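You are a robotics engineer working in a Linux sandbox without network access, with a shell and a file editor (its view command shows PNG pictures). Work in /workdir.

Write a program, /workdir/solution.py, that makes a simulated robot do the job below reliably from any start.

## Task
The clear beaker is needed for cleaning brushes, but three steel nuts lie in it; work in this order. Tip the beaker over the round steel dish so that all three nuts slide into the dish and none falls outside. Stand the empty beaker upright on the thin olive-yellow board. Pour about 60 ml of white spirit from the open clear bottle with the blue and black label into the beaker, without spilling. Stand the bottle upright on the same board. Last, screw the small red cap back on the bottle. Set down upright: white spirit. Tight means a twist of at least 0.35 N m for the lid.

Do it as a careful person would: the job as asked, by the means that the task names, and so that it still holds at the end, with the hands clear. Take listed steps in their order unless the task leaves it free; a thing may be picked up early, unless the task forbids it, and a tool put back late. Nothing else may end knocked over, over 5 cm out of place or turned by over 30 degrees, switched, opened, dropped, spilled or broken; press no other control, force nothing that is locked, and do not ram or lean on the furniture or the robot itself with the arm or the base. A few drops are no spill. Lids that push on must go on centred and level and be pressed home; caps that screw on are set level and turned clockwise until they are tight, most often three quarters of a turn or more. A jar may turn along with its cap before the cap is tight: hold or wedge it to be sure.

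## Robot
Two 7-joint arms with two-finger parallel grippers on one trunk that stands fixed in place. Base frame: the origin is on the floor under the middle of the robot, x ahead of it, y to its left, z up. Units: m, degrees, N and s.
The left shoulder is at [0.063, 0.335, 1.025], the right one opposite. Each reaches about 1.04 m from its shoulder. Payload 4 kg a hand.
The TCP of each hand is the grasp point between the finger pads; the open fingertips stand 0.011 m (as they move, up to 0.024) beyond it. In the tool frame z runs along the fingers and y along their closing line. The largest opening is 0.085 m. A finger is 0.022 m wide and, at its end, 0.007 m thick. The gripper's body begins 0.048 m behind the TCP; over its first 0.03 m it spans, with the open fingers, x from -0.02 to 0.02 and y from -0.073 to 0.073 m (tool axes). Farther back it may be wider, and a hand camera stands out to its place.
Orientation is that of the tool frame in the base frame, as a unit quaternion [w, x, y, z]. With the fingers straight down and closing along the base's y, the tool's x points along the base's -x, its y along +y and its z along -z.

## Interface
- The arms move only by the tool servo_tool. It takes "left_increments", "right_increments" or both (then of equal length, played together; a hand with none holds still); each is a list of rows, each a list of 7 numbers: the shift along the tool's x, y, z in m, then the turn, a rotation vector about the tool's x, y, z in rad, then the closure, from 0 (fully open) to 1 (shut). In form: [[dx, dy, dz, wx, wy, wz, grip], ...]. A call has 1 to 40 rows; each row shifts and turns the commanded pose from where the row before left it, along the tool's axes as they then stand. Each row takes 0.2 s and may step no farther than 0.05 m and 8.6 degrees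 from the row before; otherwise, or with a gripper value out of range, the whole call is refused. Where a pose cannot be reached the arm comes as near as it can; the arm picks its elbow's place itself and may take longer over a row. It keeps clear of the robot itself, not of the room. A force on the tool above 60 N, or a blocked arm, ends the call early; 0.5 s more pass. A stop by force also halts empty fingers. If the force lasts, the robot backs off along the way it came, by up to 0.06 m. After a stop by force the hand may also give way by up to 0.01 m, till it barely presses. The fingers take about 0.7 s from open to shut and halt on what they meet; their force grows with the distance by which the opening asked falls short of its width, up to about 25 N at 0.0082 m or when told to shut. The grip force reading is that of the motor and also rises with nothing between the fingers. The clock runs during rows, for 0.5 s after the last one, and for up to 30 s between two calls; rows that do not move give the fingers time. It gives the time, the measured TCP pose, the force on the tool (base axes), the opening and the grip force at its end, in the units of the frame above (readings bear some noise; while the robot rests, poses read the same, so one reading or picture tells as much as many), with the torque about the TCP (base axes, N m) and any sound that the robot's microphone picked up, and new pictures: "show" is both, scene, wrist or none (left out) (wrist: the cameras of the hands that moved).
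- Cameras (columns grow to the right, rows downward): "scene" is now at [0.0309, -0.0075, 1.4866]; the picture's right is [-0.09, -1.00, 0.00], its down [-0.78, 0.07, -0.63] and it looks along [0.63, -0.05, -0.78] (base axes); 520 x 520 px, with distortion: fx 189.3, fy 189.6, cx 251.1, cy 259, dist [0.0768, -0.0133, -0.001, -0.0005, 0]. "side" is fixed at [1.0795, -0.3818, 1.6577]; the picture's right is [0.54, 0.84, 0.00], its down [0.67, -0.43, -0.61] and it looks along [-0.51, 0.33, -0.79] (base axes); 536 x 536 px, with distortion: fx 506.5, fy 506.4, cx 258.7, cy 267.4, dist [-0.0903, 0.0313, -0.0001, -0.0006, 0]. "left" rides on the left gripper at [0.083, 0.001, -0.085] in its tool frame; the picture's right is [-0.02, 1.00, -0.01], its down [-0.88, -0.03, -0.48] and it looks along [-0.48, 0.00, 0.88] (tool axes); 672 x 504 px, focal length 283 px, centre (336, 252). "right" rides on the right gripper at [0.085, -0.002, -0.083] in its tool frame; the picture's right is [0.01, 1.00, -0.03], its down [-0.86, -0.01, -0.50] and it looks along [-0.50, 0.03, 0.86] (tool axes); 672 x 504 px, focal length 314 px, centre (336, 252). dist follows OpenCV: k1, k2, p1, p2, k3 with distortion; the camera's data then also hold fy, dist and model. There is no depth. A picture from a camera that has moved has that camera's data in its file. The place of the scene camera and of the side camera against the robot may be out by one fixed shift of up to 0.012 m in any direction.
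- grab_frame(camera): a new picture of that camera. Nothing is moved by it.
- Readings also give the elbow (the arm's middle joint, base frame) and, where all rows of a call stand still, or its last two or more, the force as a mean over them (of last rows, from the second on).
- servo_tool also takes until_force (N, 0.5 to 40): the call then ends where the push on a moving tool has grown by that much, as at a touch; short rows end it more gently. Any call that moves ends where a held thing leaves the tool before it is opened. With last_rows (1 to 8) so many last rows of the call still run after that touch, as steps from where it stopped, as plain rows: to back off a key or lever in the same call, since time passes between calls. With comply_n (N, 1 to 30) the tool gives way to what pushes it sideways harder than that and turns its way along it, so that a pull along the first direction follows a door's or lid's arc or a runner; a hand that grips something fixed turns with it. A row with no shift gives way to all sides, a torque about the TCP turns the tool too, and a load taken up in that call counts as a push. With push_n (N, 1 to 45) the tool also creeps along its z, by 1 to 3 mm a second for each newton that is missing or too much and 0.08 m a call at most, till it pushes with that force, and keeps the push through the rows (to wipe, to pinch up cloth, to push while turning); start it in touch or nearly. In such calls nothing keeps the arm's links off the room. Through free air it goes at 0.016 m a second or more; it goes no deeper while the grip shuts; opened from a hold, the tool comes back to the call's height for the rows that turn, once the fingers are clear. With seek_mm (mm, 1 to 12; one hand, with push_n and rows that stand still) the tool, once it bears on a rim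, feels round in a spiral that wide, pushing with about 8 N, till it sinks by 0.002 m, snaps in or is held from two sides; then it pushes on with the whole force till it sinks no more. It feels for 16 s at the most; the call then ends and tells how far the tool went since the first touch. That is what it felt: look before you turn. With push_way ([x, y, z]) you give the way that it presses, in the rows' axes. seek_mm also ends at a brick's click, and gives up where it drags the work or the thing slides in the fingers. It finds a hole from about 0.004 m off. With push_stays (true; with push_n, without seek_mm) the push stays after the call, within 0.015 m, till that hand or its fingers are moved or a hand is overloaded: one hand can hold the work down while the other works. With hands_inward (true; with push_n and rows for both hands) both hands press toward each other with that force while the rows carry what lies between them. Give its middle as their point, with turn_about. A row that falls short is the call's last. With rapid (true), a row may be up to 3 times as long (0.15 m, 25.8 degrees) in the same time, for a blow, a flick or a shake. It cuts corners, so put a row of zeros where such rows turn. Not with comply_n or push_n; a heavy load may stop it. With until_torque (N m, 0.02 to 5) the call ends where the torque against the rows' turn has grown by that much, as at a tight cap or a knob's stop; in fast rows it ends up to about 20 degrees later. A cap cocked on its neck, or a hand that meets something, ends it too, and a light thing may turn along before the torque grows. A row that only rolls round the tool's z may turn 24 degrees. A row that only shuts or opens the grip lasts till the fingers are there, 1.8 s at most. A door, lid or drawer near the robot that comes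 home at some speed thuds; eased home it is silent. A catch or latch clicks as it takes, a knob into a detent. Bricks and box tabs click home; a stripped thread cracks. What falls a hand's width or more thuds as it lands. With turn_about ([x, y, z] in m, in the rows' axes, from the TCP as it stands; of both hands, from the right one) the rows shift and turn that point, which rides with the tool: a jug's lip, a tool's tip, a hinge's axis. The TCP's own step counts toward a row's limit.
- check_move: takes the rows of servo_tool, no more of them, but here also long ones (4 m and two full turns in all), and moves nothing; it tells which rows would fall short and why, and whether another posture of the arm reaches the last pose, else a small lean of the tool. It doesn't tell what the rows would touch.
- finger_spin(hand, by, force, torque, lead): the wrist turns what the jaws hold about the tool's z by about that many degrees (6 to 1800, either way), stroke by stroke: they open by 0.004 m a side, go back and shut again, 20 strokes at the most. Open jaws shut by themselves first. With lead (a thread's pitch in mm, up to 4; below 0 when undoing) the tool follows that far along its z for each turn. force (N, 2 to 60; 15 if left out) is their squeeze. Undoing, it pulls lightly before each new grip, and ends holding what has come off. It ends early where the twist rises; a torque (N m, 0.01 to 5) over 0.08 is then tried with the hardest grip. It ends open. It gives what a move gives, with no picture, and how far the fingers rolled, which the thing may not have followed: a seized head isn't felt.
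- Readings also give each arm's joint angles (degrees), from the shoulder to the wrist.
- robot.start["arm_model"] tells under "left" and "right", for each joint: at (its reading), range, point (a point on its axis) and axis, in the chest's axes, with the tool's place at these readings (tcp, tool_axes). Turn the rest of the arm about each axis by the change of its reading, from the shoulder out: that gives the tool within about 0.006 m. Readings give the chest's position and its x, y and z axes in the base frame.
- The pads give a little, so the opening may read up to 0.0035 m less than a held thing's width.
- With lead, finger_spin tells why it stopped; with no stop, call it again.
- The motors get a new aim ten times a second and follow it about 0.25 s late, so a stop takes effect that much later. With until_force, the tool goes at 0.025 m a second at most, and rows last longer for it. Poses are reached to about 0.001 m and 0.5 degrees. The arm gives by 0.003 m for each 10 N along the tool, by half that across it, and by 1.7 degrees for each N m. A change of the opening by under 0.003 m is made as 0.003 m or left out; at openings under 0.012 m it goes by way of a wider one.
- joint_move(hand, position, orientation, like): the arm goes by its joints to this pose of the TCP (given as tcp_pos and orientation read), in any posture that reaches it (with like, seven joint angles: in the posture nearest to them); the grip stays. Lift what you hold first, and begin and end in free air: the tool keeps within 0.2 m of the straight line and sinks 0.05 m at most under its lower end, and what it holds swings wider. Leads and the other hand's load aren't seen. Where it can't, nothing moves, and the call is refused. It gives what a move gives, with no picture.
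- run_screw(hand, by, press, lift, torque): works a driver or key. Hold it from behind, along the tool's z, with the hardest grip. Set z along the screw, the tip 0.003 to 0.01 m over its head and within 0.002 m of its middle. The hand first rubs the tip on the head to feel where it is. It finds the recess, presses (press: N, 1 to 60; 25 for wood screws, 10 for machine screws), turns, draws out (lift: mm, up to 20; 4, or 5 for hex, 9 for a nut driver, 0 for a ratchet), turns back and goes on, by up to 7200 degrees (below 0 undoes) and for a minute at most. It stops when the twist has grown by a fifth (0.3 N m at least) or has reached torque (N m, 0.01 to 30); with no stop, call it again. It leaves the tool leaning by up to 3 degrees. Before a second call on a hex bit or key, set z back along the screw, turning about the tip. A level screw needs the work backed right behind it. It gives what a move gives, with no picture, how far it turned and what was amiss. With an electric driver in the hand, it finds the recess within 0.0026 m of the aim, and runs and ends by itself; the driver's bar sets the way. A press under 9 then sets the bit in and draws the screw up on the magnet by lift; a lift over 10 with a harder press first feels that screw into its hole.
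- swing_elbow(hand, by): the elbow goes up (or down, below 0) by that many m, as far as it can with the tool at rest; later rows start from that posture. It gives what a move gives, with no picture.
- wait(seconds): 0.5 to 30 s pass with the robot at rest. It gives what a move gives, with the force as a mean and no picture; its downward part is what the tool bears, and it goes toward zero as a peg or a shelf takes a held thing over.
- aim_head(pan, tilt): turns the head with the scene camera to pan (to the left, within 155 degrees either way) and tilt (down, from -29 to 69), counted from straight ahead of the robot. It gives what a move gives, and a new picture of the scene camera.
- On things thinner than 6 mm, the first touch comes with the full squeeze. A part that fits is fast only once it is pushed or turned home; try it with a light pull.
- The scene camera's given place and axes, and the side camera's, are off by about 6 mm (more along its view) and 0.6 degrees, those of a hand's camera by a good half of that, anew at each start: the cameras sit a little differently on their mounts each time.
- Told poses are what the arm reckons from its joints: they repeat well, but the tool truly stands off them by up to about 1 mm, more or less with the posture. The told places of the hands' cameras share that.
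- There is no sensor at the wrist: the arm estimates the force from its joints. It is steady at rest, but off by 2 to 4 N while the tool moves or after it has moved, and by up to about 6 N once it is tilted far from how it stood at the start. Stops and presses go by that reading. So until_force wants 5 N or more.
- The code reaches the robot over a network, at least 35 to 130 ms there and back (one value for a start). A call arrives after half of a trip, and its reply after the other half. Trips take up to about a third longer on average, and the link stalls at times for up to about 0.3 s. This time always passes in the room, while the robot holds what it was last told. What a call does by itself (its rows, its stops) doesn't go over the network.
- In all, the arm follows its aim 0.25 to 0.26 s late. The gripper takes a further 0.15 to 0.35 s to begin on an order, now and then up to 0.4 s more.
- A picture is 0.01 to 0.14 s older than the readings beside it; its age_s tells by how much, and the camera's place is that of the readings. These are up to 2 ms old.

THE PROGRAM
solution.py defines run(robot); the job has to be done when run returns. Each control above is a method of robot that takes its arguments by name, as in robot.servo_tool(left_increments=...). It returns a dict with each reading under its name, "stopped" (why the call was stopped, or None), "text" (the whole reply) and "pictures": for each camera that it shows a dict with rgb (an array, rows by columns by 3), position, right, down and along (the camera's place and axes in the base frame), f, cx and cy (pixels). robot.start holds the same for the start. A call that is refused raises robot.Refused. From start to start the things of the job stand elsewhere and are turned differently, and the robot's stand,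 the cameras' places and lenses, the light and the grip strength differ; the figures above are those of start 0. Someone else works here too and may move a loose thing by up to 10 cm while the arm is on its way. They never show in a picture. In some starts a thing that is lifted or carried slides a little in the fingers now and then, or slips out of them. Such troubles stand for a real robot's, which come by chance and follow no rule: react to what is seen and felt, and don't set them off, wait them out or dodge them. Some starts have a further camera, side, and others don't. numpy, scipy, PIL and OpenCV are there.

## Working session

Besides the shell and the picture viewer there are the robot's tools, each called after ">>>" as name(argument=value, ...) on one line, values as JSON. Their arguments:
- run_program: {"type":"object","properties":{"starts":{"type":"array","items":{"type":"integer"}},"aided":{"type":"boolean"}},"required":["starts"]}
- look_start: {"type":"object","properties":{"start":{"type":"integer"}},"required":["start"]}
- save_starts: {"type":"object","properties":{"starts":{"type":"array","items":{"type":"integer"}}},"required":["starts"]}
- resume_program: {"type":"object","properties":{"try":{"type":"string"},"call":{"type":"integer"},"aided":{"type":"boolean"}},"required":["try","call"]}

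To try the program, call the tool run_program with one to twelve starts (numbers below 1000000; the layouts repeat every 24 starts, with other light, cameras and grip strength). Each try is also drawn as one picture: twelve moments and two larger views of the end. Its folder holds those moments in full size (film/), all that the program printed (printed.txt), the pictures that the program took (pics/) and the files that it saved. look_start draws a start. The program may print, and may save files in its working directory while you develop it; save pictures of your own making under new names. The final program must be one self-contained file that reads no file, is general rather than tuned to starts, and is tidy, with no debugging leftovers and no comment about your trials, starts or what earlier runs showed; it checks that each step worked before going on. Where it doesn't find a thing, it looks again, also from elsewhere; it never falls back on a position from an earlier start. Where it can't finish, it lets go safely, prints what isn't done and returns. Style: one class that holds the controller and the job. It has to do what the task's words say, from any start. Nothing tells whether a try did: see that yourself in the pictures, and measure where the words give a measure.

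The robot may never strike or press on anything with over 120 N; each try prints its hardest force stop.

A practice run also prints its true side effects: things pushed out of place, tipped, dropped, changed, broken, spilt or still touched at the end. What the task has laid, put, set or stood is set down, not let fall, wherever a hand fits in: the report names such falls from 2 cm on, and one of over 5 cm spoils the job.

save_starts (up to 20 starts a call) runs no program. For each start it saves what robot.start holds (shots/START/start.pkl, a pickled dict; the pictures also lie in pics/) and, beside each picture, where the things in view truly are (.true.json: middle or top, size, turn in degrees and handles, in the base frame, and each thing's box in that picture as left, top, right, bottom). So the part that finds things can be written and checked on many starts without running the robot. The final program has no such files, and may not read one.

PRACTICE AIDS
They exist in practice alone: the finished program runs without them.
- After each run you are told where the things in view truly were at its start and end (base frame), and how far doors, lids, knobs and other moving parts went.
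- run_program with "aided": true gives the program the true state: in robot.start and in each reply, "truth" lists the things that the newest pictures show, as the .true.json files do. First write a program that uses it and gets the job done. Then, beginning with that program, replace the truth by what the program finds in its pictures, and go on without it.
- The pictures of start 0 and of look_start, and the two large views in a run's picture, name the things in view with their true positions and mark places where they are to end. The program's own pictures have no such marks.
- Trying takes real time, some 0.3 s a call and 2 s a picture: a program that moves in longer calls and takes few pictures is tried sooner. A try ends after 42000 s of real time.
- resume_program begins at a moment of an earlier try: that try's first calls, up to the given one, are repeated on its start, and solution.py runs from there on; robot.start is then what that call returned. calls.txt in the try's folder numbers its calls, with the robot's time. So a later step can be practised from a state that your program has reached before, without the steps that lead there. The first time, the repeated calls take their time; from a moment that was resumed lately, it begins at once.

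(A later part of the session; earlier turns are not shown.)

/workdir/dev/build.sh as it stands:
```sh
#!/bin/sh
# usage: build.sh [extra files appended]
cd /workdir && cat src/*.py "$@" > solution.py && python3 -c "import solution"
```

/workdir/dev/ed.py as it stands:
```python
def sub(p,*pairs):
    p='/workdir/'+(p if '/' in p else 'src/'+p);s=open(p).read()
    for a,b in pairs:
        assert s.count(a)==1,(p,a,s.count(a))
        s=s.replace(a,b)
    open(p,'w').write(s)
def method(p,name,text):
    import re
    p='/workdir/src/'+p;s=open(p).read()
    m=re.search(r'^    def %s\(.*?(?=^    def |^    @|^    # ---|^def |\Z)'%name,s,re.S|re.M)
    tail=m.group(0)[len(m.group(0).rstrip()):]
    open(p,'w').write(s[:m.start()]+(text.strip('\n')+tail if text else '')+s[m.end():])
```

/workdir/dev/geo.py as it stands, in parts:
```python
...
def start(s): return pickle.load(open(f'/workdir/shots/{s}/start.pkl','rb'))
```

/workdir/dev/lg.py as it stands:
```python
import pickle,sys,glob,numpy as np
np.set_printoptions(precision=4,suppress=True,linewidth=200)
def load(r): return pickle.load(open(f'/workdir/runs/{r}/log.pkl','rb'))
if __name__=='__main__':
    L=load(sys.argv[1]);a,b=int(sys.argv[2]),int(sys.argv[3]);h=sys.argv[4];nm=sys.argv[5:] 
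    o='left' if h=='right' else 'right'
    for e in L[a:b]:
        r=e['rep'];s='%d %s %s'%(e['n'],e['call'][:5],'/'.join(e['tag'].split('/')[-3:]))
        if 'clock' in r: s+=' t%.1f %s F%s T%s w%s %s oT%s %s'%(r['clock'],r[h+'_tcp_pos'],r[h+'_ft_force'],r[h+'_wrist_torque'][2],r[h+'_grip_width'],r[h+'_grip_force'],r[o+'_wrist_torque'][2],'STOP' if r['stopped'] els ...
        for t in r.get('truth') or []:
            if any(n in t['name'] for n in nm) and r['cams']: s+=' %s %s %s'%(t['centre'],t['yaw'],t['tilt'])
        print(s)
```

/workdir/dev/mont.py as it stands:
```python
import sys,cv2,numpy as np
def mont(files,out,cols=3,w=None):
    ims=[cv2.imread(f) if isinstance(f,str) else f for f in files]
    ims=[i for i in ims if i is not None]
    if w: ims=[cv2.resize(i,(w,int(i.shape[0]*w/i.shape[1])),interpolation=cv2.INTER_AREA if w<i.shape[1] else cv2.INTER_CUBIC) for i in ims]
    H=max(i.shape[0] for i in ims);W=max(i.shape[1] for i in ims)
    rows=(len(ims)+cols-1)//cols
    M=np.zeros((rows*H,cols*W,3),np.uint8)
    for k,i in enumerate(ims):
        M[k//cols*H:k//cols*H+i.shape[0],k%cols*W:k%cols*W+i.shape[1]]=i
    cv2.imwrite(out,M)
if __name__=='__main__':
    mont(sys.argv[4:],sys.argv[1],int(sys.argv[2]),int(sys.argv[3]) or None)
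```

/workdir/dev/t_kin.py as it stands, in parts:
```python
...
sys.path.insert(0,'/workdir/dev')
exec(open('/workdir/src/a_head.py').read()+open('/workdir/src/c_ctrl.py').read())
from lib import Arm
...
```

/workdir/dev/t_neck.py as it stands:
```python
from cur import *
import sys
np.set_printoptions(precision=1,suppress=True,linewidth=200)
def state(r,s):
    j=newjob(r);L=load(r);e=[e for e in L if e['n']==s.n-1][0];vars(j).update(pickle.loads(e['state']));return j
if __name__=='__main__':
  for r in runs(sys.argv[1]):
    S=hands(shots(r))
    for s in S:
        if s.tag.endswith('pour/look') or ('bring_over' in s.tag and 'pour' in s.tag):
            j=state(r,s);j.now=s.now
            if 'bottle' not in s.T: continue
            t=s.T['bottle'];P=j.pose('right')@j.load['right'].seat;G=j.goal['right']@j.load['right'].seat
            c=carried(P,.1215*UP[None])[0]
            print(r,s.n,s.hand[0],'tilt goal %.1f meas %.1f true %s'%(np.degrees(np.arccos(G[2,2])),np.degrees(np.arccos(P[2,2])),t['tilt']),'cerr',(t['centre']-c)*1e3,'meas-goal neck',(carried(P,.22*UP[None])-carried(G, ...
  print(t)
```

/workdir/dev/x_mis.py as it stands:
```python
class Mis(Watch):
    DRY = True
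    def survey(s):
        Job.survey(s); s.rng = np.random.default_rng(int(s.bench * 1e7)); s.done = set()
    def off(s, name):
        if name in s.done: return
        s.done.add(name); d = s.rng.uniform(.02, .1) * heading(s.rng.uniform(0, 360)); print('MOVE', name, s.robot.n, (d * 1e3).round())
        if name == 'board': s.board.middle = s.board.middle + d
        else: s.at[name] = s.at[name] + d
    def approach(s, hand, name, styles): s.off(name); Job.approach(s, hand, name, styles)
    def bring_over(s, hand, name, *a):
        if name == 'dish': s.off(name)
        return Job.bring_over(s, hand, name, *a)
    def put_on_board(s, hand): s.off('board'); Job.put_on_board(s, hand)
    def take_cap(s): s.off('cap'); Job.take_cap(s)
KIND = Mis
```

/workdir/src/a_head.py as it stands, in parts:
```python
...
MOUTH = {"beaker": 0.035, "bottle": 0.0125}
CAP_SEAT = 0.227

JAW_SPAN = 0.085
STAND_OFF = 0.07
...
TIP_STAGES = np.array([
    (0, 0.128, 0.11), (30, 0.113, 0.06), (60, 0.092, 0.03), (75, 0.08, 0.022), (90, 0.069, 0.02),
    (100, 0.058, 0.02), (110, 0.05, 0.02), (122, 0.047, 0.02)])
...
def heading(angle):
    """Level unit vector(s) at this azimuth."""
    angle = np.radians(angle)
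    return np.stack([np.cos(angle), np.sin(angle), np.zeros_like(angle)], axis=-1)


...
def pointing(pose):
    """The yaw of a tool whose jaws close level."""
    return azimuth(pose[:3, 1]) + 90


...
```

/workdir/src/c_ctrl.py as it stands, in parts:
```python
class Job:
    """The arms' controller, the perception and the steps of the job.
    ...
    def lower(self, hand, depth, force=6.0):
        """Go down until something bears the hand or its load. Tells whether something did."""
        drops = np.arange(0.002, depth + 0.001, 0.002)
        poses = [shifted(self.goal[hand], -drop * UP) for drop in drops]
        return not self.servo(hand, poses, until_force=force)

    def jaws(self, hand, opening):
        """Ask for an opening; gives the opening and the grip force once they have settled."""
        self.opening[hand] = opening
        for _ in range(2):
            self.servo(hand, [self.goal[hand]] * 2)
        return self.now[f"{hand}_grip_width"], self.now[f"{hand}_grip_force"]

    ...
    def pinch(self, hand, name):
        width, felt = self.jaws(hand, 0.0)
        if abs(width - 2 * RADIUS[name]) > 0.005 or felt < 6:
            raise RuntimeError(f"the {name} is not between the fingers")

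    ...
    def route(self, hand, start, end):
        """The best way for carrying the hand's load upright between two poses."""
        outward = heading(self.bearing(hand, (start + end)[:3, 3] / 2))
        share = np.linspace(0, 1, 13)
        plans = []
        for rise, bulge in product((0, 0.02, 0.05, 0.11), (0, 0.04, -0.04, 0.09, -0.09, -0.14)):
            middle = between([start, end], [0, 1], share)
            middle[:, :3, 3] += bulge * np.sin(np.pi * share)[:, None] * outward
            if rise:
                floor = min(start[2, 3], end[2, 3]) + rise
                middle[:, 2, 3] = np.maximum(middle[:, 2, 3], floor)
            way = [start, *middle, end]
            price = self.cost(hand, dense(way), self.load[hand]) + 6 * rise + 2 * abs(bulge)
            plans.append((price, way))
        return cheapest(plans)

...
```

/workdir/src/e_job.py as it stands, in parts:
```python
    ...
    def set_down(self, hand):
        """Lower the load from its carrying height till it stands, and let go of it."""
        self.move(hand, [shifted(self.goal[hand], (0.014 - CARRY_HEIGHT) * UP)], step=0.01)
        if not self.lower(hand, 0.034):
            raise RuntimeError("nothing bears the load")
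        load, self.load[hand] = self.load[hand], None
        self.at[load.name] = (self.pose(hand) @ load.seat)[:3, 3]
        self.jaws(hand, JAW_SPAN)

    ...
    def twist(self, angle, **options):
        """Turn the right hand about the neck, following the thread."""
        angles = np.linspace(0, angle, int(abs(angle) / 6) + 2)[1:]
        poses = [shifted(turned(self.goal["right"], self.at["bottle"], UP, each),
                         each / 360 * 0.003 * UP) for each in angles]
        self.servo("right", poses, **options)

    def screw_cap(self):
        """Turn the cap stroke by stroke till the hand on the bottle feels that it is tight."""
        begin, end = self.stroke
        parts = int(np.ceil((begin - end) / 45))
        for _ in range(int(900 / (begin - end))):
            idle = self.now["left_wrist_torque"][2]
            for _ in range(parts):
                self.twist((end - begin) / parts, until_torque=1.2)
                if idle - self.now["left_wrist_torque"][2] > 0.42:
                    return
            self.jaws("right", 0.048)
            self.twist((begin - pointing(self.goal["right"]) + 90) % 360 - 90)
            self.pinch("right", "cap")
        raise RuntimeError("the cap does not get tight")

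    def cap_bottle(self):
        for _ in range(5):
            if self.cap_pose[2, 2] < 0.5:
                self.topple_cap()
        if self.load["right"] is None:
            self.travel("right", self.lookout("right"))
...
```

```bash
cd /workdir/dev && python3 - <<'E'
from lg import *
import os
for r in sorted(os.listdir('../runs')):
    if r[:3] not in('017','018','021','016'): continue
    try: L=load(r)
    except Exception: continue
    s='';idle=None;prev=None
    for e in L:
        rp=e['rep']
        if 'clock' not in rp: continue
        if 'until_torque' in e['kw']:
            if 'until_torque' not in prev['kw']: idle=prev['rep']; s+=' |'
            s+=' %.2f/%.1f%s'%(idle['left_wrist_torque'][2]-rp['left_wrist_torque'][2],rp['right_wrist_torque'][2]-idle['right_wrist_torque'][2],'S' if rp['stopped'] else '');g=rp['left_grip_force']
        prev=e
    if s: print(r,g,s[-75:])
E
```

```text
016_start15 13.5  | -0.11/-0.1 0.02/-0.2 | -0.02/-0.1 -0.11/-0.2 | 0.19/0.0 0.57/0.5
016_start16 16.4  | 0.03/-0.1 0.04/-0.1 -0.02/-0.1 | 0.03/0.2 0.08/0.1 0.04/0.1 | 0.52/0.6
016_start17 10.2 0.03/-0.2 | -0.04/-0.0 -0.06/-0.2 | -0.13/-0.3 0.39/0.2 | 0.20/0.4 0.47/0.6
016_start18 11.4  -0.01/-0.1 -0.06/-0.0 -0.23/0.1 -0.10/-0.1 | -0.13/-0.1 0.21/-0.1 0.52/0.3
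016_start19 12.2  | 0.00/-0.1 0.03/-0.1 | -0.01/0.2 0.01/0.4 | 0.12/-0.1 0.83/0.4
016_start20 14.3  | 0.00/0.1 -0.04/0.1 -0.12/0.0 -0.14/-0.1 | 0.01/0.0 -0.01/0.1 0.58/0.5
016_start21 13.9  | -0.05/0.2 0.05/0.4 | 0.00/0.2 0.03/0.2 | -0.11/0.3 -0.02/0.3 | 0.58/0.9
016_start22 11.5  | 0.16/0.0 0.12/0.1 | 0.11/0.2 -0.04/0.2 | 0.01/0.1 0.62/0.7
016_start23 14.0  | 0.04/-0.1 0.01/-0.1 0.03/-0.0 -0.18/-0.1 | 0.03/0.0 0.06/0.1 0.74/0.7
016_start28 12.2  | 0.06/-0.1 0.07/-0.0 0.05/0.2 | 0.02/-0.1 0.00/-0.2 -0.05/-0.3 | 0.71/0.7
016_start29 12.7  | 0.03/-0.1 0.04/-0.0 0.02/0.0 0.02/-0.1 | 0.06/-0.1 0.22/0.0 0.84/0.7
017_start13 13.2  | 0.07/0.0 0.09/0.1 0.19/0.0 0.11/0.1 | 0.31/0.0 0.28/0.1 0.75/0.6
017_start14 12.4  0.03/-0.1 -0.10/-0.2 -0.16/-0.0 -0.19/-0.1 | -0.01/-0.1 0.16/-0.2 0.69/0.2
017_start21 10.3  | -0.19/0.1 0.10/0.4 | 0.19/0.1 -0.01/0.1 | 0.05/0.5 0.05/0.3 | 0.48/0.9
017_start23 14.2  | 0.02/0.1 0.09/0.1 0.08/0.1 0.15/0.2 | 0.03/0.1 0.01/0.1 0.70/0.5
017_start3 10.5  | 0.14/-0.1 0.15/0.2 | 0.04/-0.0 0.01/0.2 | 0.01/0.2 0.50/0.7
018_start0 12.6 /-0.0 0.00/-0.0 -0.09/-0.0 -0.10/-0.1 | 0.04/0.2 0.02/0.0 0.34/0.5 0.71/0.6
018_start11 12.5 .05/0.1 -0.11/0.2 0.03/0.0 | 0.10/0.2 0.07/0.1 0.18/0.1 | 0.22/0.2 0.48/0.5
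018_start15 10.1  -0.01/-0.1 | 0.04/-0.0 0.05/-0.2 | -0.09/-0.1 0.33/0.2 | 0.10/0.4 0.65/0.6
018_start20 12.7  | 0.32/-0.1 0.07/-0.1 0.07/0.0 0.19/0.1 | 0.05/-0.2 0.15/-0.2 0.61/0.5
018_start4 14.6 0.02/-0.0 0.00/-0.2 -0.03/-0.1 | -0.05/-0.1 -0.02/-0.1 0.02/-0.3 | 0.75/0.6
018_start5 15.9  | 0.10/0.1 0.12/-0.1 0.16/0.1 0.03/0.0 | 0.11/-0.1 0.09/-0.2 0.67/0.7
021_start1 13.1  -0.03/0.1 | 0.03/0.1 -0.13/0.2S | 0.31/0.5S 0.22/0.9 | -0.37/0.0S 0.43/0.7
021_start8 11.8  | 0.02/-0.1 -0.01/-0.1 0.05/-0.0 -0.21/-0.0 | 0.04/0.0 0.06/-0.0 0.49/0.5
```

```bash
cd /workdir/dev && python3 - <<'E'
from ed import *
method('e_job.py','screw_cap','''
    def screw_cap(self):
        """Turn the cap stroke by stroke till the hands have twice felt that it is tight."""
        def torque():
            return (self.now["right_wrist_torque"][2] - 2 * self.now["left_wrist_torque"][2]) / 3

        begin, end = self.stroke
        parts, felt = int(np.ceil((begin - end) / 45)), 0
        for _ in range(int(900 / (begin - end))):
            idle = torque()
            for _ in range(parts):
                self.twist((end - begin) / parts, until_torque=1.2)
                felt += torque() - idle > TIGHT
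                if felt == 2:
                    return
            self.jaws("right", 0.048)
            self.twist((begin - pointing(self.goal["right"]) + 90) % 360 - 90)
            self.pinch("right", "cap")
        raise RuntimeError("the cap does not get tight")
''')
sub('a_head.py',('CAP_SEAT = 0.227\n','CAP_SEAT = 0.227\nTIGHT = 0.37\n'))
E
cat > x_drop.py <<'E'
class Drop(Watch):
    DRY = True
    done = ()
    def guide(s, hand, way, step=0.02):
        name = s.load[hand].name; s.done += (name,)
        if name != 'cap' and s.done.count(name) == 3:
            print('DROP', name, s.robot.n); o = s.opening[hand]; s.jaws(hand, JAW_SPAN); s.jaws(hand, o)
        Job.guide(s, hand, way, step)
KIND = Drop
E
cd .. && dev/build.sh dev/wrap.py dev/x_mis.py
```

```text
(no output)
```

>>> run_program(starts=[1,6,9,17,19], aided=true)

```text
start 1: the program ran to its end; ended at 586 s after 297 calls; force stops 0; side effects: none; picture: runs/024_start1/film.png
truly, at the start (base frame, m): lab beaker middle [0.733, -0.012, 0.814], turned 149.0 degrees; steel parts dish middle [0.603, 0.489, 0.788], turned 120.0 degrees; steel nut middle [0.724, 0.003, 0.774], turned 149.0 degrees; painted hardboard offcut middle [0.621, -0.056, 0.769], turned 0.0 degrees; white spirit bottle middle [0.841, -0.162, 0.888], turned -161.0 degrees
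truly, at the end (base frame, m): lab beaker middle [0.617, 0.007, 0.818], turned 164.0 degrees; steel parts dish middle [0.603, 0.489, 0.788], turned 120.0 degrees; steel nut middle [0.557, 0.494, 0.79], turned -137.0 degrees; steel nut middle [0.561, 0.464, 0.79], turned 176.0 degrees; painted hardboard offcut middle [0.621, -0.056, 0.769], turned 0.0 degrees; white spirit bottle middle [0.633, -0.12, 0.892], turned 163.0 degrees; lid middle [0.633, -0.12, 1.006], turned -107.0 degrees; extractor switch middle [0.867, 0.258, 1.056], turned to -0.0 degrees (shut 0.0, open 50.0); filter door middle [0.87, 0.378, 0.968], turned to 0.0 degrees (shut 0.0, open 110.0)
truly, parts that move: extractor switch turns from 0 (shut) to 50 (open) degrees: -0 at the start, -0 to -0 on the way, -0 at the end; filter door turns from 0 (shut) to 110 (open) degrees: 0 at the start, 0 to 0 on the way, 0 at the end; extractor fan turns from 0 (shut) to 360 (open) degrees: 0 at the start, 0 to 0 on the way, 0 at the end; dust drawer slides from 0 (shut) to 90 (open) mm: 0 at the start, 0 to 0 on the way, 0 at the end; table crank turns from 0 (shut) to 8000 (open) degrees: -0 at the start, -0 to -0 on the way, -0 at the end
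MOVE beaker 14 [46. 30.  0.]
Could not tip the nuts into the dish: the beaker is not where it was
MOVE dish 39 [-25.  -4.   0.]
Could not tip the nuts into the dish: the dish is not where it was
MOVE board 103 [ 7. 57.  0.]
Could not stand the beaker on the board: the board is not where it was
MOVE bottle 160 [19. -8.  0.]
MOVE cap 208 [ 12. -45.   0.]
Could not screw the cap on: the cap is not where it was
The beaker holds about 0 ml.
Not done: pour 60 ml of white spirit
calls 297 clock 585.5 real 1164

start 6: the program ran to its end; ended at 169 s after 80 calls; force stops 0; side effects: beaker tipped; parts dish was pushed out of place; beaker is still touched; picture: runs/024_start6/film.png
truly, at the start (base frame, m): lab beaker middle [0.552, -0.029, 0.802], turned -3.0 degrees; steel parts dish middle [0.704, 0.332, 0.775], turned 143.0 degrees; steel nut middle [0.566, -0.037, 0.763], turned -3.0 degrees; painted hardboard offcut middle [0.658, -0.256, 0.756], turned 115.0 degrees; white spirit bottle middle [0.641, -0.438, 0.876], turned 143.0 degrees; extractor switch middle [0.84, 0.052, 1.044], turned to -0.0 degrees (shut 0.0, open 50.0)
truly, at the end (base frame, m): lab beaker middle [0.553, -0.03, 0.815], turned -5.0 degrees; steel parts dish middle [0.738, 0.373, 0.775], turned 116.0 degrees; steel nut middle [0.562, -0.011, 0.774], turned -13.0 degrees; painted hardboard offcut middle [0.658, -0.256, 0.756], turned 115.0 degrees; white spirit bottle middle [0.641, -0.438, 0.876], turned 143.0 degrees; lid middle [0.541, -0.389, 0.765], turned -72.0 degrees; drill plug middle [0.902, -0.142, 0.869], turned -94.0 degrees; extractor switch middle [0.84, 0.052, 1.044], turned to -0.0 degrees (shut 0.0, open 50.0); extractor fan middle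 [0.92, -0.014, 0.954], turned to 0.0 degrees (shut 0.0, open 360.0); filter door middle [0.863, 0.169, 0.956], turned to 0.0 degrees (shut 0.0, open 110.0); dust drawer middle [0.902, 0.159, 0.826], slid to 0.0 (shut 0.0, open 0.09); extractor plug middle [0.887, -0.362, 0.869], turned -94.0 degrees
truly, parts that move: extractor switch turns from 0 (shut) to 50 (open) degrees: -0 at the start, -0 to -0 on the way, -0 at the end; filter door turns from 0 (shut) to 110 (open) degrees: 0 at the start, 0 to 0 on the way, 0 at the end; extractor fan turns from 0 (shut) to 360 (open) degrees: 0 at the start, 0 to 0 on the way, 0 at the end; dust drawer slides from 0 (shut) to 90 (open) mm: 0 at the start, 0 to 0 on the way, 0 at the end; table crank turns from 0 (shut) to 8000 (open) degrees: -0 at the start, -0 to -0 on the way, -0 at the end
MOVE beaker 14 [-31. -16.   0.]
Could not tip the nuts into the dish: the beaker is not where it was
MOVE dish 39 [ 80. -26.   0.]
  SLID beaker 46 6 err [-7. -2.  4.]
  SLID beaker 49 18 err [-9. -7. 25.]
Could not tip the nuts into the dish: the dish is not where it was
  SLID beaker 55 14 err [-1. -1. 34.]
  SLID beaker 58 0 err [-1. -1. 34.]
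  SLID beaker 60 0 err [-2. -1. 33.]
  SLID beaker 62 0 err [-2. -1. 34.]
Could not recover: nothing bears the load
  SLID beaker 68 0 err [-1.  1. 34.]
Could not recover: nothing bears the load
  SLID beaker 74 0 err [-1.  0. 34.]
Could not recover: nothing bears the load
  SLID beaker 78 0 err [-2.  0. 33.]
Could not put the load back: nothing bears the load
The beaker holds about 0 ml.
Not done: tip the nuts into the dish; stand the beaker on the board; pour 60 ml of white spirit; stand the bottle on the board; screw the cap on; check the result
calls 80 clock 169.3 real 384

start 9: the program ran to its end; ended at 493 s after 165 calls; force stops 1, the hardest at 61 N; side effects: beaker tipped; parts dish was pushed out of place; picture: runs/024_start9/film.png
truly, at the start (base frame, m): lab beaker middle [0.611, 0.084, 0.802], turned -43.0 degrees; steel parts dish middle [0.738, 0.358, 0.775], turned 90.0 degrees; painted hardboard offcut middle [0.74, -0.139, 0.756], turned -136.0 degrees; white spirit bottle middle [0.784, -0.374, 0.876], turned 142.0 degrees
truly, at the end (base frame, m): lab beaker middle [0.649, 0.073, 0.79], turned 47.0 degrees; steel parts dish middle [0.802, 0.391, 0.775], turned 73.0 degrees; painted hardboard offcut middle [0.74, -0.139, 0.756], turned -136.0 degrees; white spirit bottle middle [0.784, -0.374, 0.876], turned 142.0 degrees; lid middle [0.608, -0.361, 0.765], turned -86.0 degrees
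truly, parts that move: extractor switch turns from 0 (shut) to 50 (open) degrees: -0 at the start, -0 to -0 on the way, -0 at the end; filter door turns from 0 (shut) to 110 (open) degrees: 0 at the start, 0 to 0 on the way, 0 at the end; dust drawer slides from 0 (shut) to 90 (open) mm: 0 at the start, 0 to 0 on the way, 0 at the end; extractor fan turns from 0 (shut) to 360 (open) degrees: 0 at the start, 0 to 0 on the way, 0 at the end; table crank turns from 0 (shut) to 8000 (open) degrees: -0 at the start, -0 to -0 on the way, -0 at the end
MOVE beaker 14 [-67.   2.   0.]
Could not tip the nuts into the dish: the beaker is not where it was
MOVE dish 39 [ 89. -18.   0.]
  SLID beaker 44 6 err [-12.  -0.   1.]
  SLID beaker 47 30 err [-15.  -6. -23.]
Could not tip the nuts into the dish: the dish is not where it was
  SLID beaker 53 21 err [-13.  -1. -43.]
  SLID beaker 56 0 err [-11.   6. -44.]
  SLID beaker 58 0 err [ -9.  10. -44.]
  STOP 60 over/put_back/set_down/lower/servo/servo 143.2 row 3 (left hand): the force on the tool passed its limit at 61 N (the readings are from 
Could not tip the nuts into the dish: the beaker is not where it was
Could not recover: the beaker is not in sight
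Could not recover: the beaker is not in sight
Could not recover: the beaker is not in sight
The beaker holds about 0 ml.
Not done: tip the nuts into the dish; stand the beaker on the board; pour 60 ml of white spirit; stand the bottle on the board; screw the cap on; check the result
calls 165 clock 493.2 real 752

start 17: the program ran to its end; ended at 635 s after 315 calls; force stops 0; side effects: none; picture: runs/024_start17/film.png
truly, at the start (base frame, m): lab beaker middle [0.613, 0.01, 0.811], turned -105.0 degrees; steel parts dish middle [0.695, 0.306, 0.784], turned -114.0 degrees; steel nut middle [0.628, 0.004, 0.771], turned -105.0 degrees; painted hardboard offcut middle [0.775, -0.183, 0.765], turned 162.0 degrees; white spirit bottle middle [0.798, -0.416, 0.885], turned 56.0 degrees
truly, at the end (base frame, m): lab beaker middle [0.795, -0.124, 0.815], turned -97.0 degrees; steel parts dish middle [0.695, 0.307, 0.784], turned -113.0 degrees; steel nut middle [0.665, 0.32, 0.781], turned 137.0 degrees; steel nut middle [0.65, 0.333, 0.785], turned -44.0 degrees; steel nut middle [0.663, 0.343, 0.781], turned -94.0 degrees; painted hardboard offcut middle [0.775, -0.183, 0.765], turned 162.0 degrees; white spirit bottle middle [0.758, -0.242, 0.889], turned -47.0 degrees; lid middle [0.758, -0.242, 1.003], turned -64.0 degrees
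truly, parts that move: extractor switch turns from 0 (shut) to 50 (open) degrees: -0 at the start, -0 to -0 on the way, -0 at the end; filter door turns from 0 (shut) to 110 (open) degrees: 0 at the start, 0 to 0 on the way, 0 at the end; dust drawer slides from 0 (shut) to 90 (open) mm: 0 at the start, 0 to 0 on the way, 0 at the end; extractor fan turns from 0 (shut) to 360 (open) degrees: 0 at the start, 0 to 0 on the way, 0 at the end; table crank turns from 0 (shut) to 8000 (open) degrees: -0 at the start, -0 to -0 on the way, -0 at the end
MOVE beaker 14 [ -8. -20.   0.]
Could not tip the nuts into the dish: the beaker is not where it was
MOVE dish 39 [ 37. -10.   0.]
Could not tip the nuts into the dish: the dish is not where it was
MOVE board 97 [-58. -73.   0.]
Could not stand the beaker on the board: the board is not where it was
MOVE bottle 155 [-13. -23.   0.]
Could not pour 60 ml of white spirit: the bottle is not where it was
MOVE cap 223 [-50.  37.   0.]
Could not screw the cap on: the cap is not where it was
The beaker holds about 0 ml.
Not done: pour 60 ml of white spirit
calls 315 clock 635.1 real 1181

start 19: the program ran to its end; ended at 600 s after 309 calls; force stops 0; side effects: none; picture: runs/024_start19/film.png
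truly, at the start (base frame, m): lab beaker middle [0.688, -0.054, 0.8], turned -96.0 degrees; steel parts dish middle [0.752, 0.307, 0.773], turned 118.0 degrees; painted hardboard offcut middle [0.71, -0.242, 0.754], turned -58.0 degrees; white spirit bottle middle [0.748, -0.459, 0.874], turned 109.0 degrees; extractor switch middle [0.886, 0.044, 1.041], turned to -0.0 degrees (shut 0.0, open 50.0)
truly, at the end (base frame, m): lab beaker middle [0.772, -0.206, 0.804], turned -102.0 degrees; steel parts dish middle [0.752, 0.308, 0.773], turned 118.0 degrees; steel nut middle [0.745, 0.351, 0.77], turned -50.0 degrees; steel nut middle [0.704, 0.315, 0.775], turned 103.0 degrees; steel nut middle [0.727, 0.344, 0.775], turned -150.0 degrees; painted hardboard offcut middle [0.71, -0.242, 0.754], turned -58.0 degrees; white spirit bottle middle [0.649, -0.28, 0.878], turned 116.0 degrees; lid middle [0.649, -0.28, 0.992], turned -44.0 degrees
truly, parts that move: extractor switch turns from 0 (shut) to 50 (open) degrees: -0 at the start, -0 to -0 on the way, -0 at the end; filter door turns from 0 (shut) to 110 (open) degrees: 0 at the start, 0 to 0 on the way, 0 at the end; dust drawer slides from 0 (shut) to 90 (open) mm: 0 at the start, 0 to 0 on the way, 0 at the end; extractor fan turns from 0 (shut) to 360 (open) degrees: 0 at the start, 0 to 0 on the way, 0 at the end; table crank turns from 0 (shut) to 8000 (open) degrees: -0 at the start, -0 to -0 on the way, -0 at the end
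MOVE beaker 14 [-72.  49.   0.]
Could not tip the nuts into the dish: the beaker is not where it was
MOVE dish 39 [-88.  30.   0.]
Could not tip the nuts into the dish: the dish is not where it was
MOVE board 97 [-34. -26.   0.]
Could not stand the beaker on the board: the board is not where it was
MOVE bottle 155 [67.  8.  0.]
Could not pour 60 ml of white spirit: the bottle is not where it was
MOVE cap 223 [-12.  46.   0.]
Could not screw the cap on: the cap is not where it was
The beaker holds about 0 ml.
Not done: pour 60 ml of white spirit
calls 309 clock 600.1 real 1373
```

```bash
cd /workdir/dev && python3 - <<'E'
from ed import *
sub('a_head.py',('(0, 0.128, 0.11), (30, 0.113, 0.06)','(0, 0.144, 0.11), (30, 0.116, 0.06)'))
sub('c_ctrl.py',('''            if rise:
                floor = min(start[2, 3], end[2, 3]) + rise
                middle[:, 2, 3] = np.maximum(middle[:, 2, 3], floor)
''','''            middle[:, 2, 3] = np.maximum(middle[:, 2, 3], end[2, 3] + rise)
'''))
sub('e_job.py',('''        if not self.lower(hand, 0.034):
            raise RuntimeError("nothing bears''','''        if not self.lower(hand, 0.07):
            raise RuntimeError("nothing bears'''))
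E
cat > x_both.py <<'E'
class Both(Drop):
    moved = False
    def guide(s, *a, **k): (Drop if s.bench > .759 else Watch).guide(s, *a, **k)
    def bring_over(s, hand, name, *a):
        if name == 'dish' and not s.moved and s.bench < .759:
            s.moved = True; s.at[name] = s.at[name] + .095 * heading(10); print('MOVE')
        return Job.bring_over(s, hand, name, *a)
KIND = Both
E
cd .. && dev/build.sh dev/wrap.py dev/x_drop.py dev/x_both.py
```

```text
(no output)
```

>>> run_program(starts=[6,9,17,23], aided=true)

```text
start 6: the program ran to its end; ended at 390 s after 216 calls; force stops 0; side effects: none; picture: runs/025_start6/film.png
truly, at the start (base frame, m): lab beaker middle [0.552, -0.029, 0.802], turned -3.0 degrees; steel parts dish middle [0.704, 0.332, 0.775], turned 143.0 degrees; steel nut middle [0.566, -0.037, 0.763], turned -3.0 degrees; painted hardboard offcut middle [0.658, -0.256, 0.756], turned 115.0 degrees; white spirit bottle middle [0.641, -0.438, 0.876], turned 143.0 degrees; extractor switch middle [0.84, 0.052, 1.044], turned to -0.0 degrees (shut 0.0, open 50.0)
truly, at the end (base frame, m): lab beaker middle [0.715, -0.23, 0.806], turned 12.0 degrees; steel parts dish middle [0.704, 0.331, 0.775], turned 143.0 degrees; steel nut middle [0.705, 0.327, 0.773], turned 22.0 degrees; steel nut middle [0.649, 0.337, 0.776], turned -118.0 degrees; steel nut middle [0.732, 0.287, 0.773], turned 96.0 degrees; painted hardboard offcut middle [0.658, -0.256, 0.756], turned 115.0 degrees; white spirit bottle middle [0.601, -0.283, 0.88], turned 117.0 degrees; lid middle [0.601, -0.283, 0.994], turned -11.0 degrees; filter door middle [0.863, 0.169, 0.956], turned to 0.0 degrees (shut 0.0, open 110.0); extractor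 plug middle [0.887, -0.362, 0.869], turned -94.0 degrees
truly, parts that move: extractor switch turns from 0 (shut) to 50 (open) degrees: -0 at the start, -0 to -0 on the way, -0 at the end; filter door turns from 0 (shut) to 110 (open) degrees: 0 at the start, 0 to 0 on the way, 0 at the end; extractor fan turns from 0 (shut) to 360 (open) degrees: 0 at the start, 0 to 0 on the way, 0 at the end; dust drawer slides from 0 (shut) to 90 (open) mm: 0 at the start, 0 to 0 on the way, 0 at the end; table crank turns from 0 (shut) to 8000 (open) degrees: -0 at the start, -0 to -0 on the way, -0 at the end; table vice screw turns from -634 (shut) to 2336 (open) degrees: 0 at the start, 0 to 0 on the way, 0 at the end; drill table slides from 0 (shut) to 200 (open) mm: -0 at the start, -0 to -0 on the way, -0 at the end
MOVE
Could not tip the nuts into the dish: the dish is not where it was
The beaker holds about 0 ml.
Not done: pour 60 ml of white spirit
calls 216 clock 389.7 real 829

start 9: the program ran to its end; ended at 331 s after 171 calls; force stops 0; side effects: none; picture: runs/025_start9/film.png
truly, at the start (base frame, m): lab beaker middle [0.611, 0.084, 0.802], turned -43.0 degrees; steel parts dish middle [0.738, 0.358, 0.775], turned 90.0 degrees; painted hardboard offcut middle [0.74, -0.139, 0.756], turned -136.0 degrees; white spirit bottle middle [0.784, -0.374, 0.876], turned 142.0 degrees
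truly, at the end (base frame, m): lab beaker middle [0.784, -0.186, 0.806], turned -39.0 degrees; steel parts dish middle [0.733, 0.349, 0.775], turned 98.0 degrees; steel nut middle [0.934, 0.009, 0.758], turned -121.0 degrees; steel nut middle [0.821, 0.301, 0.758], turned -6.0 degrees; steel nut middle [0.854, 0.309, 0.758], turned -142.0 degrees; painted hardboard offcut middle [0.741, -0.138, 0.756], turned -136.0 degrees; white spirit bottle middle [0.689, -0.084, 0.88], turned 113.0 degrees; lid middle [0.689, -0.084, 0.994], turned -10.0 degrees
truly, parts that move: extractor switch turns from 0 (shut) to 50 (open) degrees: -0 at the start, -0 to -0 on the way, -0 at the end; filter door turns from 0 (shut) to 110 (open) degrees: 0 at the start, 0 to 0 on the way, 0 at the end; dust drawer slides from 0 (shut) to 90 (open) mm: 0 at the start, 0 to 0 on the way, 0 at the end; extractor fan turns from 0 (shut) to 360 (open) degrees: 0 at the start, 0 to 0 on the way, 0 at the end; table crank turns from 0 (shut) to 8000 (open) degrees: -0 at the start, -0 to -0 on the way, -0 at the end; table vice screw turns from -634 (shut) to 2336 (open) degrees: 0 at the start, 0 to 0 on the way, 0 at the end; drill table slides from 0 (shut) to 200 (open) mm: -0 at the start, -0 to -0 on the way, -0 at the end
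MOVE
  OFF dish 31 [99.  1. -3.] 0
 seek 128
  STOP 158 t/cap_bottle/screw_cap/twist/servo/servo 302.1 row 3 (right hand): the torque grew by the amount asked; the commanded pose is now the me
The beaker holds about 0 ml.
Not done: pour 60 ml of white spirit
calls 171 clock 331.2 real 796

start 17: the program ran to its end; ended at 547 s after 293 calls; force stops 0; side effects: olive board was pushed out of place; picture: runs/025_start17/film.png
truly, at the start (base frame, m): lab beaker middle [0.613, 0.01, 0.811], turned -105.0 degrees; steel parts dish middle [0.695, 0.306, 0.784], turned -114.0 degrees; steel nut middle [0.628, 0.004, 0.771], turned -105.0 degrees; painted hardboard offcut middle [0.775, -0.183, 0.765], turned 162.0 degrees; white spirit bottle middle [0.798, -0.416, 0.885], turned 56.0 degrees
truly, at the end (base frame, m): lab beaker middle [0.803, -0.046, 0.815], turned -106.0 degrees; steel parts dish middle [0.695, 0.307, 0.784], turned -113.0 degrees; steel nut middle [0.677, 0.308, 0.781], turned 30.0 degrees; steel nut middle [0.652, 0.31, 0.781], turned 150.0 degrees; steel nut middle [0.653, 0.339, 0.781], turned 153.0 degrees; painted hardboard offcut middle [0.775, -0.1, 0.765], turned 153.0 degrees; white spirit bottle middle [0.744, -0.153, 0.889], turned -12.0 degrees; lid middle [0.744, -0.153, 1.003], turned -9.0 degrees
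truly, parts that move: extractor switch turns from 0 (shut) to 50 (open) degrees: -0 at the start, -0 to -0 on the way, -0 at the end; filter door turns from 0 (shut) to 110 (open) degrees: 0 at the start, 0 to 0 on the way, 0 at the end; dust drawer slides from 0 (shut) to 90 (open) mm: 0 at the start, 0 to 0 on the way, 0 at the end; extractor fan turns from 0 (shut) to 360 (open) degrees: 0 at the start, 0 to 0 on the way, 0 at the end; table crank turns from 0 (shut) to 8000 (open) degrees: -0 at the start, -0 to -0 on the way, -0 at the end
DROP beaker 26
  SLID beaker 32 31 err [ -0.   2. -15.]
Could not tip the nuts into the dish: the beaker has slid too far in the fingers
  SLID beaker 38 17 err [-2.  2.  2.]
DROP bottle 102
  SLID bottle 108 29 err [-0. -1. -1.]
Could not pour 60 ml of white spirit: the beaker is not where it was
Could not stand the bottle on the board: the board is not where it was
The beaker holds about 0 ml.
Not done: pour 60 ml of white spirit
calls 293 clock 546.7 real 1120

start 23: the program ran to its end; ended at 389 s after 233 calls; force stops 0; side effects: none; picture: runs/025_start23/film.png
truly, at the start (base frame, m): lab beaker middle [0.676, 0.093, 0.814], turned -164.0 degrees; steel parts dish middle [0.678, 0.349, 0.788], turned 149.0 degrees; painted hardboard offcut middle [0.621, -0.09, 0.769], turned 126.0 degrees; white spirit bottle middle [0.818, -0.298, 0.888], turned 168.0 degrees; lid middle [0.611, -0.256, 0.778], turned -74.0 degrees
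truly, at the end (base frame, m): lab beaker middle [0.677, -0.053, 0.818], turned -167.0 degrees; steel parts dish middle [0.678, 0.349, 0.788], turned 149.0 degrees; steel nut middle [0.659, 0.376, 0.789], turned 77.0 degrees; steel nut middle [0.646, 0.367, 0.785], turned 171.0 degrees; steel nut middle [0.64, 0.384, 0.785], turned -155.0 degrees; painted hardboard offcut middle [0.621, -0.09, 0.768], turned 126.0 degrees; white spirit bottle middle [0.574, -0.131, 0.892], turned 151.0 degrees; lid middle [0.574, -0.131, 1.006], turned 118.0 degrees; filter door middle [0.829, 0.333, 0.968], turned to 0.0 degrees (shut 0.0, open 110.0); extractor switch middle [0.826, 0.213, 1.056], turned to -0.0 degrees (shut 0.0, open 50.0); dust drawer middle [0.868, 0.329, 0.839], slid to 0.0 (shut 0.0, open 0.09)
truly, parts that move: filter door turns from 0 (shut) to 110 (open) degrees: 0 at the start, 0 to 0 on the way, 0 at the end; extractor switch turns from 0 (shut) to 50 (open) degrees: -0 at the start, -0 to -0 on the way, -0 at the end; dust drawer slides from 0 (shut) to 90 (open) mm: 0 at the start, 0 to 0 on the way, 0 at the end; table crank turns from 0 (shut) to 8000 (open) degrees: -0 at the start, -0 to -0 on the way, -0 at the end; extractor fan turns from 0 (shut) to 360 (open) degrees: 0 at the start, 0 to 0 on the way, 0 at the end
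DROP beaker 26
  SLID beaker 32 22 err [ -4.   1. -70.]
Could not tip the nuts into the dish: the beaker has slid too far in the fingers
  SLID beaker 38 12 err [ -4.   2. -41.]
  SLID beaker 41 43 err [-2.  2.  2.]
  SLID beaker 61 5 err [ 1.  1. -1.]
DROP bottle 105
  SLID bottle 111 30 err [ 5.  2. -4.]
Could not pour 60 ml of white spirit: the bottle has slid too far in the fingers
The beaker holds about 0 ml.
Not done: pour 60 ml of white spirit
calls 233 clock 388.4 real 903
```

```bash
cd /workdir
grep -h -H SLID runs/01[78]*/printed.txt | cut -c6-80; cat dev/cur.py; cat dev/t_dish.py; sed -n 1,40p dev/data.py
```

```text
017_start11/printed.txt:  SLID cap 114 7 err [ 0. -1. -1.]
017_start14/printed.txt:  SLID bottle 76 5 err [ 0. -0.  0.]
018_start15/printed.txt:  SLID beaker 26 6 err [ 2.  1. -1.]
018_start20/printed.txt:  SLID bottle 72 5 err [ 3. -1. -5.]
018_start20/printed.txt:  SLID bottle 76 5 err [ 1. -1. -0.]
018_start20/printed.txt:  SLID bottle 152 5 err [ 2. -1. -1.]
018_start22/printed.txt:  SLID cap 234 4 err [-1.  1. -3.]
018_start22/printed.txt:  SLID cap 347 5 err [ 1.  1. -2.]
018_start22/printed.txt:  SLID cap 407 4 err [-0.  1. -0.]
import glob
exec(compile(''.join(open(f).read() for f in sorted(glob.glob('/workdir/src/*.py'))),'/workdir/solution.py','exec'))
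from data import *
import time
def newjob(r):
    d=load(r)[0]['rep'];d['pictures']={h:dict(d['cams'][h],rgb=np.zeros((2,2,3))) for h in HANDS};return Job(NS(start=d))
def hands(S): return [s for s in S if s.hand in HANDS]
def pmap(f,xs):
    import multiprocessing as mp
    cv2.setNumThreads(1)
    with mp.get_context('fork').Pool(2) as p: return p.map(f,xs,1)
def vw(j,s):
    j.now=s.now;return j.view(s.hand,s.pic)
def caljob(r):
    j=newjob(r);vars(j).update(pickle.load(open('/tmp/cal.pkl','rb'))[r]);return j
def survey(j,S): return [vw(j,s) for s in S if s.n==0 or s.tag.startswith('survey')]
def truebench(S): return [foot(s.T['board'])[2] for s in S if 'board' in s.T][0]
def draw(j,v,items,txt=''):
    im=np.uint8(np.clip(v.rgb/j.white[v.hand]*140,0,255))[...,::-1].copy()
    for n,P,col in items:
        for *_,c in j.outline[n]:
            for p in j.project(v,carried(P,c))[::2]:
                if abs(p).max()<2000: cv2.circle(im,np.int32(p*16),22,col,-1,cv2.LINE_AA,4)
    cv2.putText(im,txt,(5,495),0,.7,(0,255,255),2);return im
def pick(r,tag,hand,k=0):
    r=[x for x in runs() if x.endswith('start%d'%r)][-1] if isinstance(r,int) else r
    S=hands(shots(r));s=[s for s in S if tag in s.tag and s.hand[0]==hand][k];j=caljob(r);return j,s,vw(j,s)
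from mont import mont
from t_neck import *
A=[]
for r in runs('017'):
    S=hands(shots(r));o=''
    for s in S:
        if s.tag.endswith('bring_over/look'):
            n='dish' if 'empty' in s.tag else 'beaker'
            j=state(r,s);v=vw(j,s);f,sc=j.locate([v],n,frame(j.at[n]),(.008,.008));g,rv=j.locate([v],n,frame(j.at[n]),(.11,.11))
            o+=' %s%d %s %.2f/%.2f'%(n[0],s.n,np.int32((f-j.at[n])*1e3),sc[0],rv[0])
            if n=='dish' and len(A)<12 and r[-2:] in('21','t3','11'): A.append(draw(j,v,[(n,frame(f),(0,255,0)),(n,frame(g),(0,0,255))],r+' %d'%s.n))
    print(r,o)
mont(A,'/tmp/a.png',4,450)
import sys,glob,os,pickle,cv2,numpy as np
from types import SimpleNamespace as NS
from lg import load
NAMES={'beaker':'lab beaker','dish':'steel parts dish','bottle':'white spirit bottle','cap':'lid','board':'painted hardboard offcut'}
def runs(pat='01[256]'):
    return sorted((os.path.basename(os.path.dirname(p)) for p in glob.glob(f'/workdir/runs/{pat}_*/log.pkl')),key=lambda r:int(r.split('start')[1]))
class Shot(NS):
    @property
    def pic(s): return dict(s.cam,rgb=cv2.imread(s.file)[...,::-1].copy())
def shots(r):
    L=load(r);out=[];F={c:sorted(glob.glob(f'/workdir/runs/{r}/pics/*_{c}.png'),key=lambda f:int(os.path.basename(f).split('_')[0])) for c in('left','right','scene','side')};now=None
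    for e in L:
        if 'clock' in e['rep']: now=e['rep']
        for c,cam in e['rep']['cams'].items():
            if not F[c]: continue
            T={k:t for t in e['rep'].get('truth') or [] for k,v in NAMES.items() if t['name']==v}
            out.append(Shot(run=r,n=e['n'],tag=e['tag'].replace('_run_module_as_main/','').replace('_run_code/',''),hand=c,cam=cam,file=F[c].pop(0),T=T,now=now,state=e.get('state')))
    return out
def foot(t): return np.array([*t['centre'][:2],t['foot_top_z'][0]])
if __name__=='__main__':
    from mont import mont
    S=[s for s in shots(sys.argv[1]) if s.hand in('left','right')]
    S=[s for s in S if s.n in eval(sys.argv[2])]
    A=[]
    for s in S:
        im=cv2.imread(s.file);cv2.putText(im,'%d %s %s'%(s.n,s.hand[0],s.tag[-40:]),(5,20),0,.7,(0,255,0),2);A.append(im)
    mont(A,'/tmp/a.png',int(sys.argv[3]),int(sys.argv[4]))
```

```bash
cd /workdir/dev && python3 lg.py 025_start9 28 46 left dish | grep grab | cut -c1-100; python3 data.py 025_start9 "[31,34]" 2 672
```

```text
28 grab_ check_load/check_load/look [0.738, 0.358, 0.775] 90.0 0
30 grab_ check_load/check_load/look [0.738, 0.358, 0.775] 90.0 0
31 grab_ bring_over/bring_over/look [0.738, 0.358, 0.775] 90.0 0
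33 grab_ check_load/check_load/look [0.738, 0.357, 0.775] 90.0 0
34 grab_ bring_over/bring_over/look [0.738, 0.357, 0.775] 90.0 0
40 grab_ check_load/check_load/look [0.733, 0.349, 0.775] 98.0 0
41 grab_ empty_beaker/beaker_is_empty/look [0.733, 0.349, 0.775] 98.0 0
43 grab_ check_load/check_load/look [0.733, 0.349, 0.775] 98.0 0
45 grab_ check_load/check_load/look [0.733, 0.349, 0.775] 98.0 0
```

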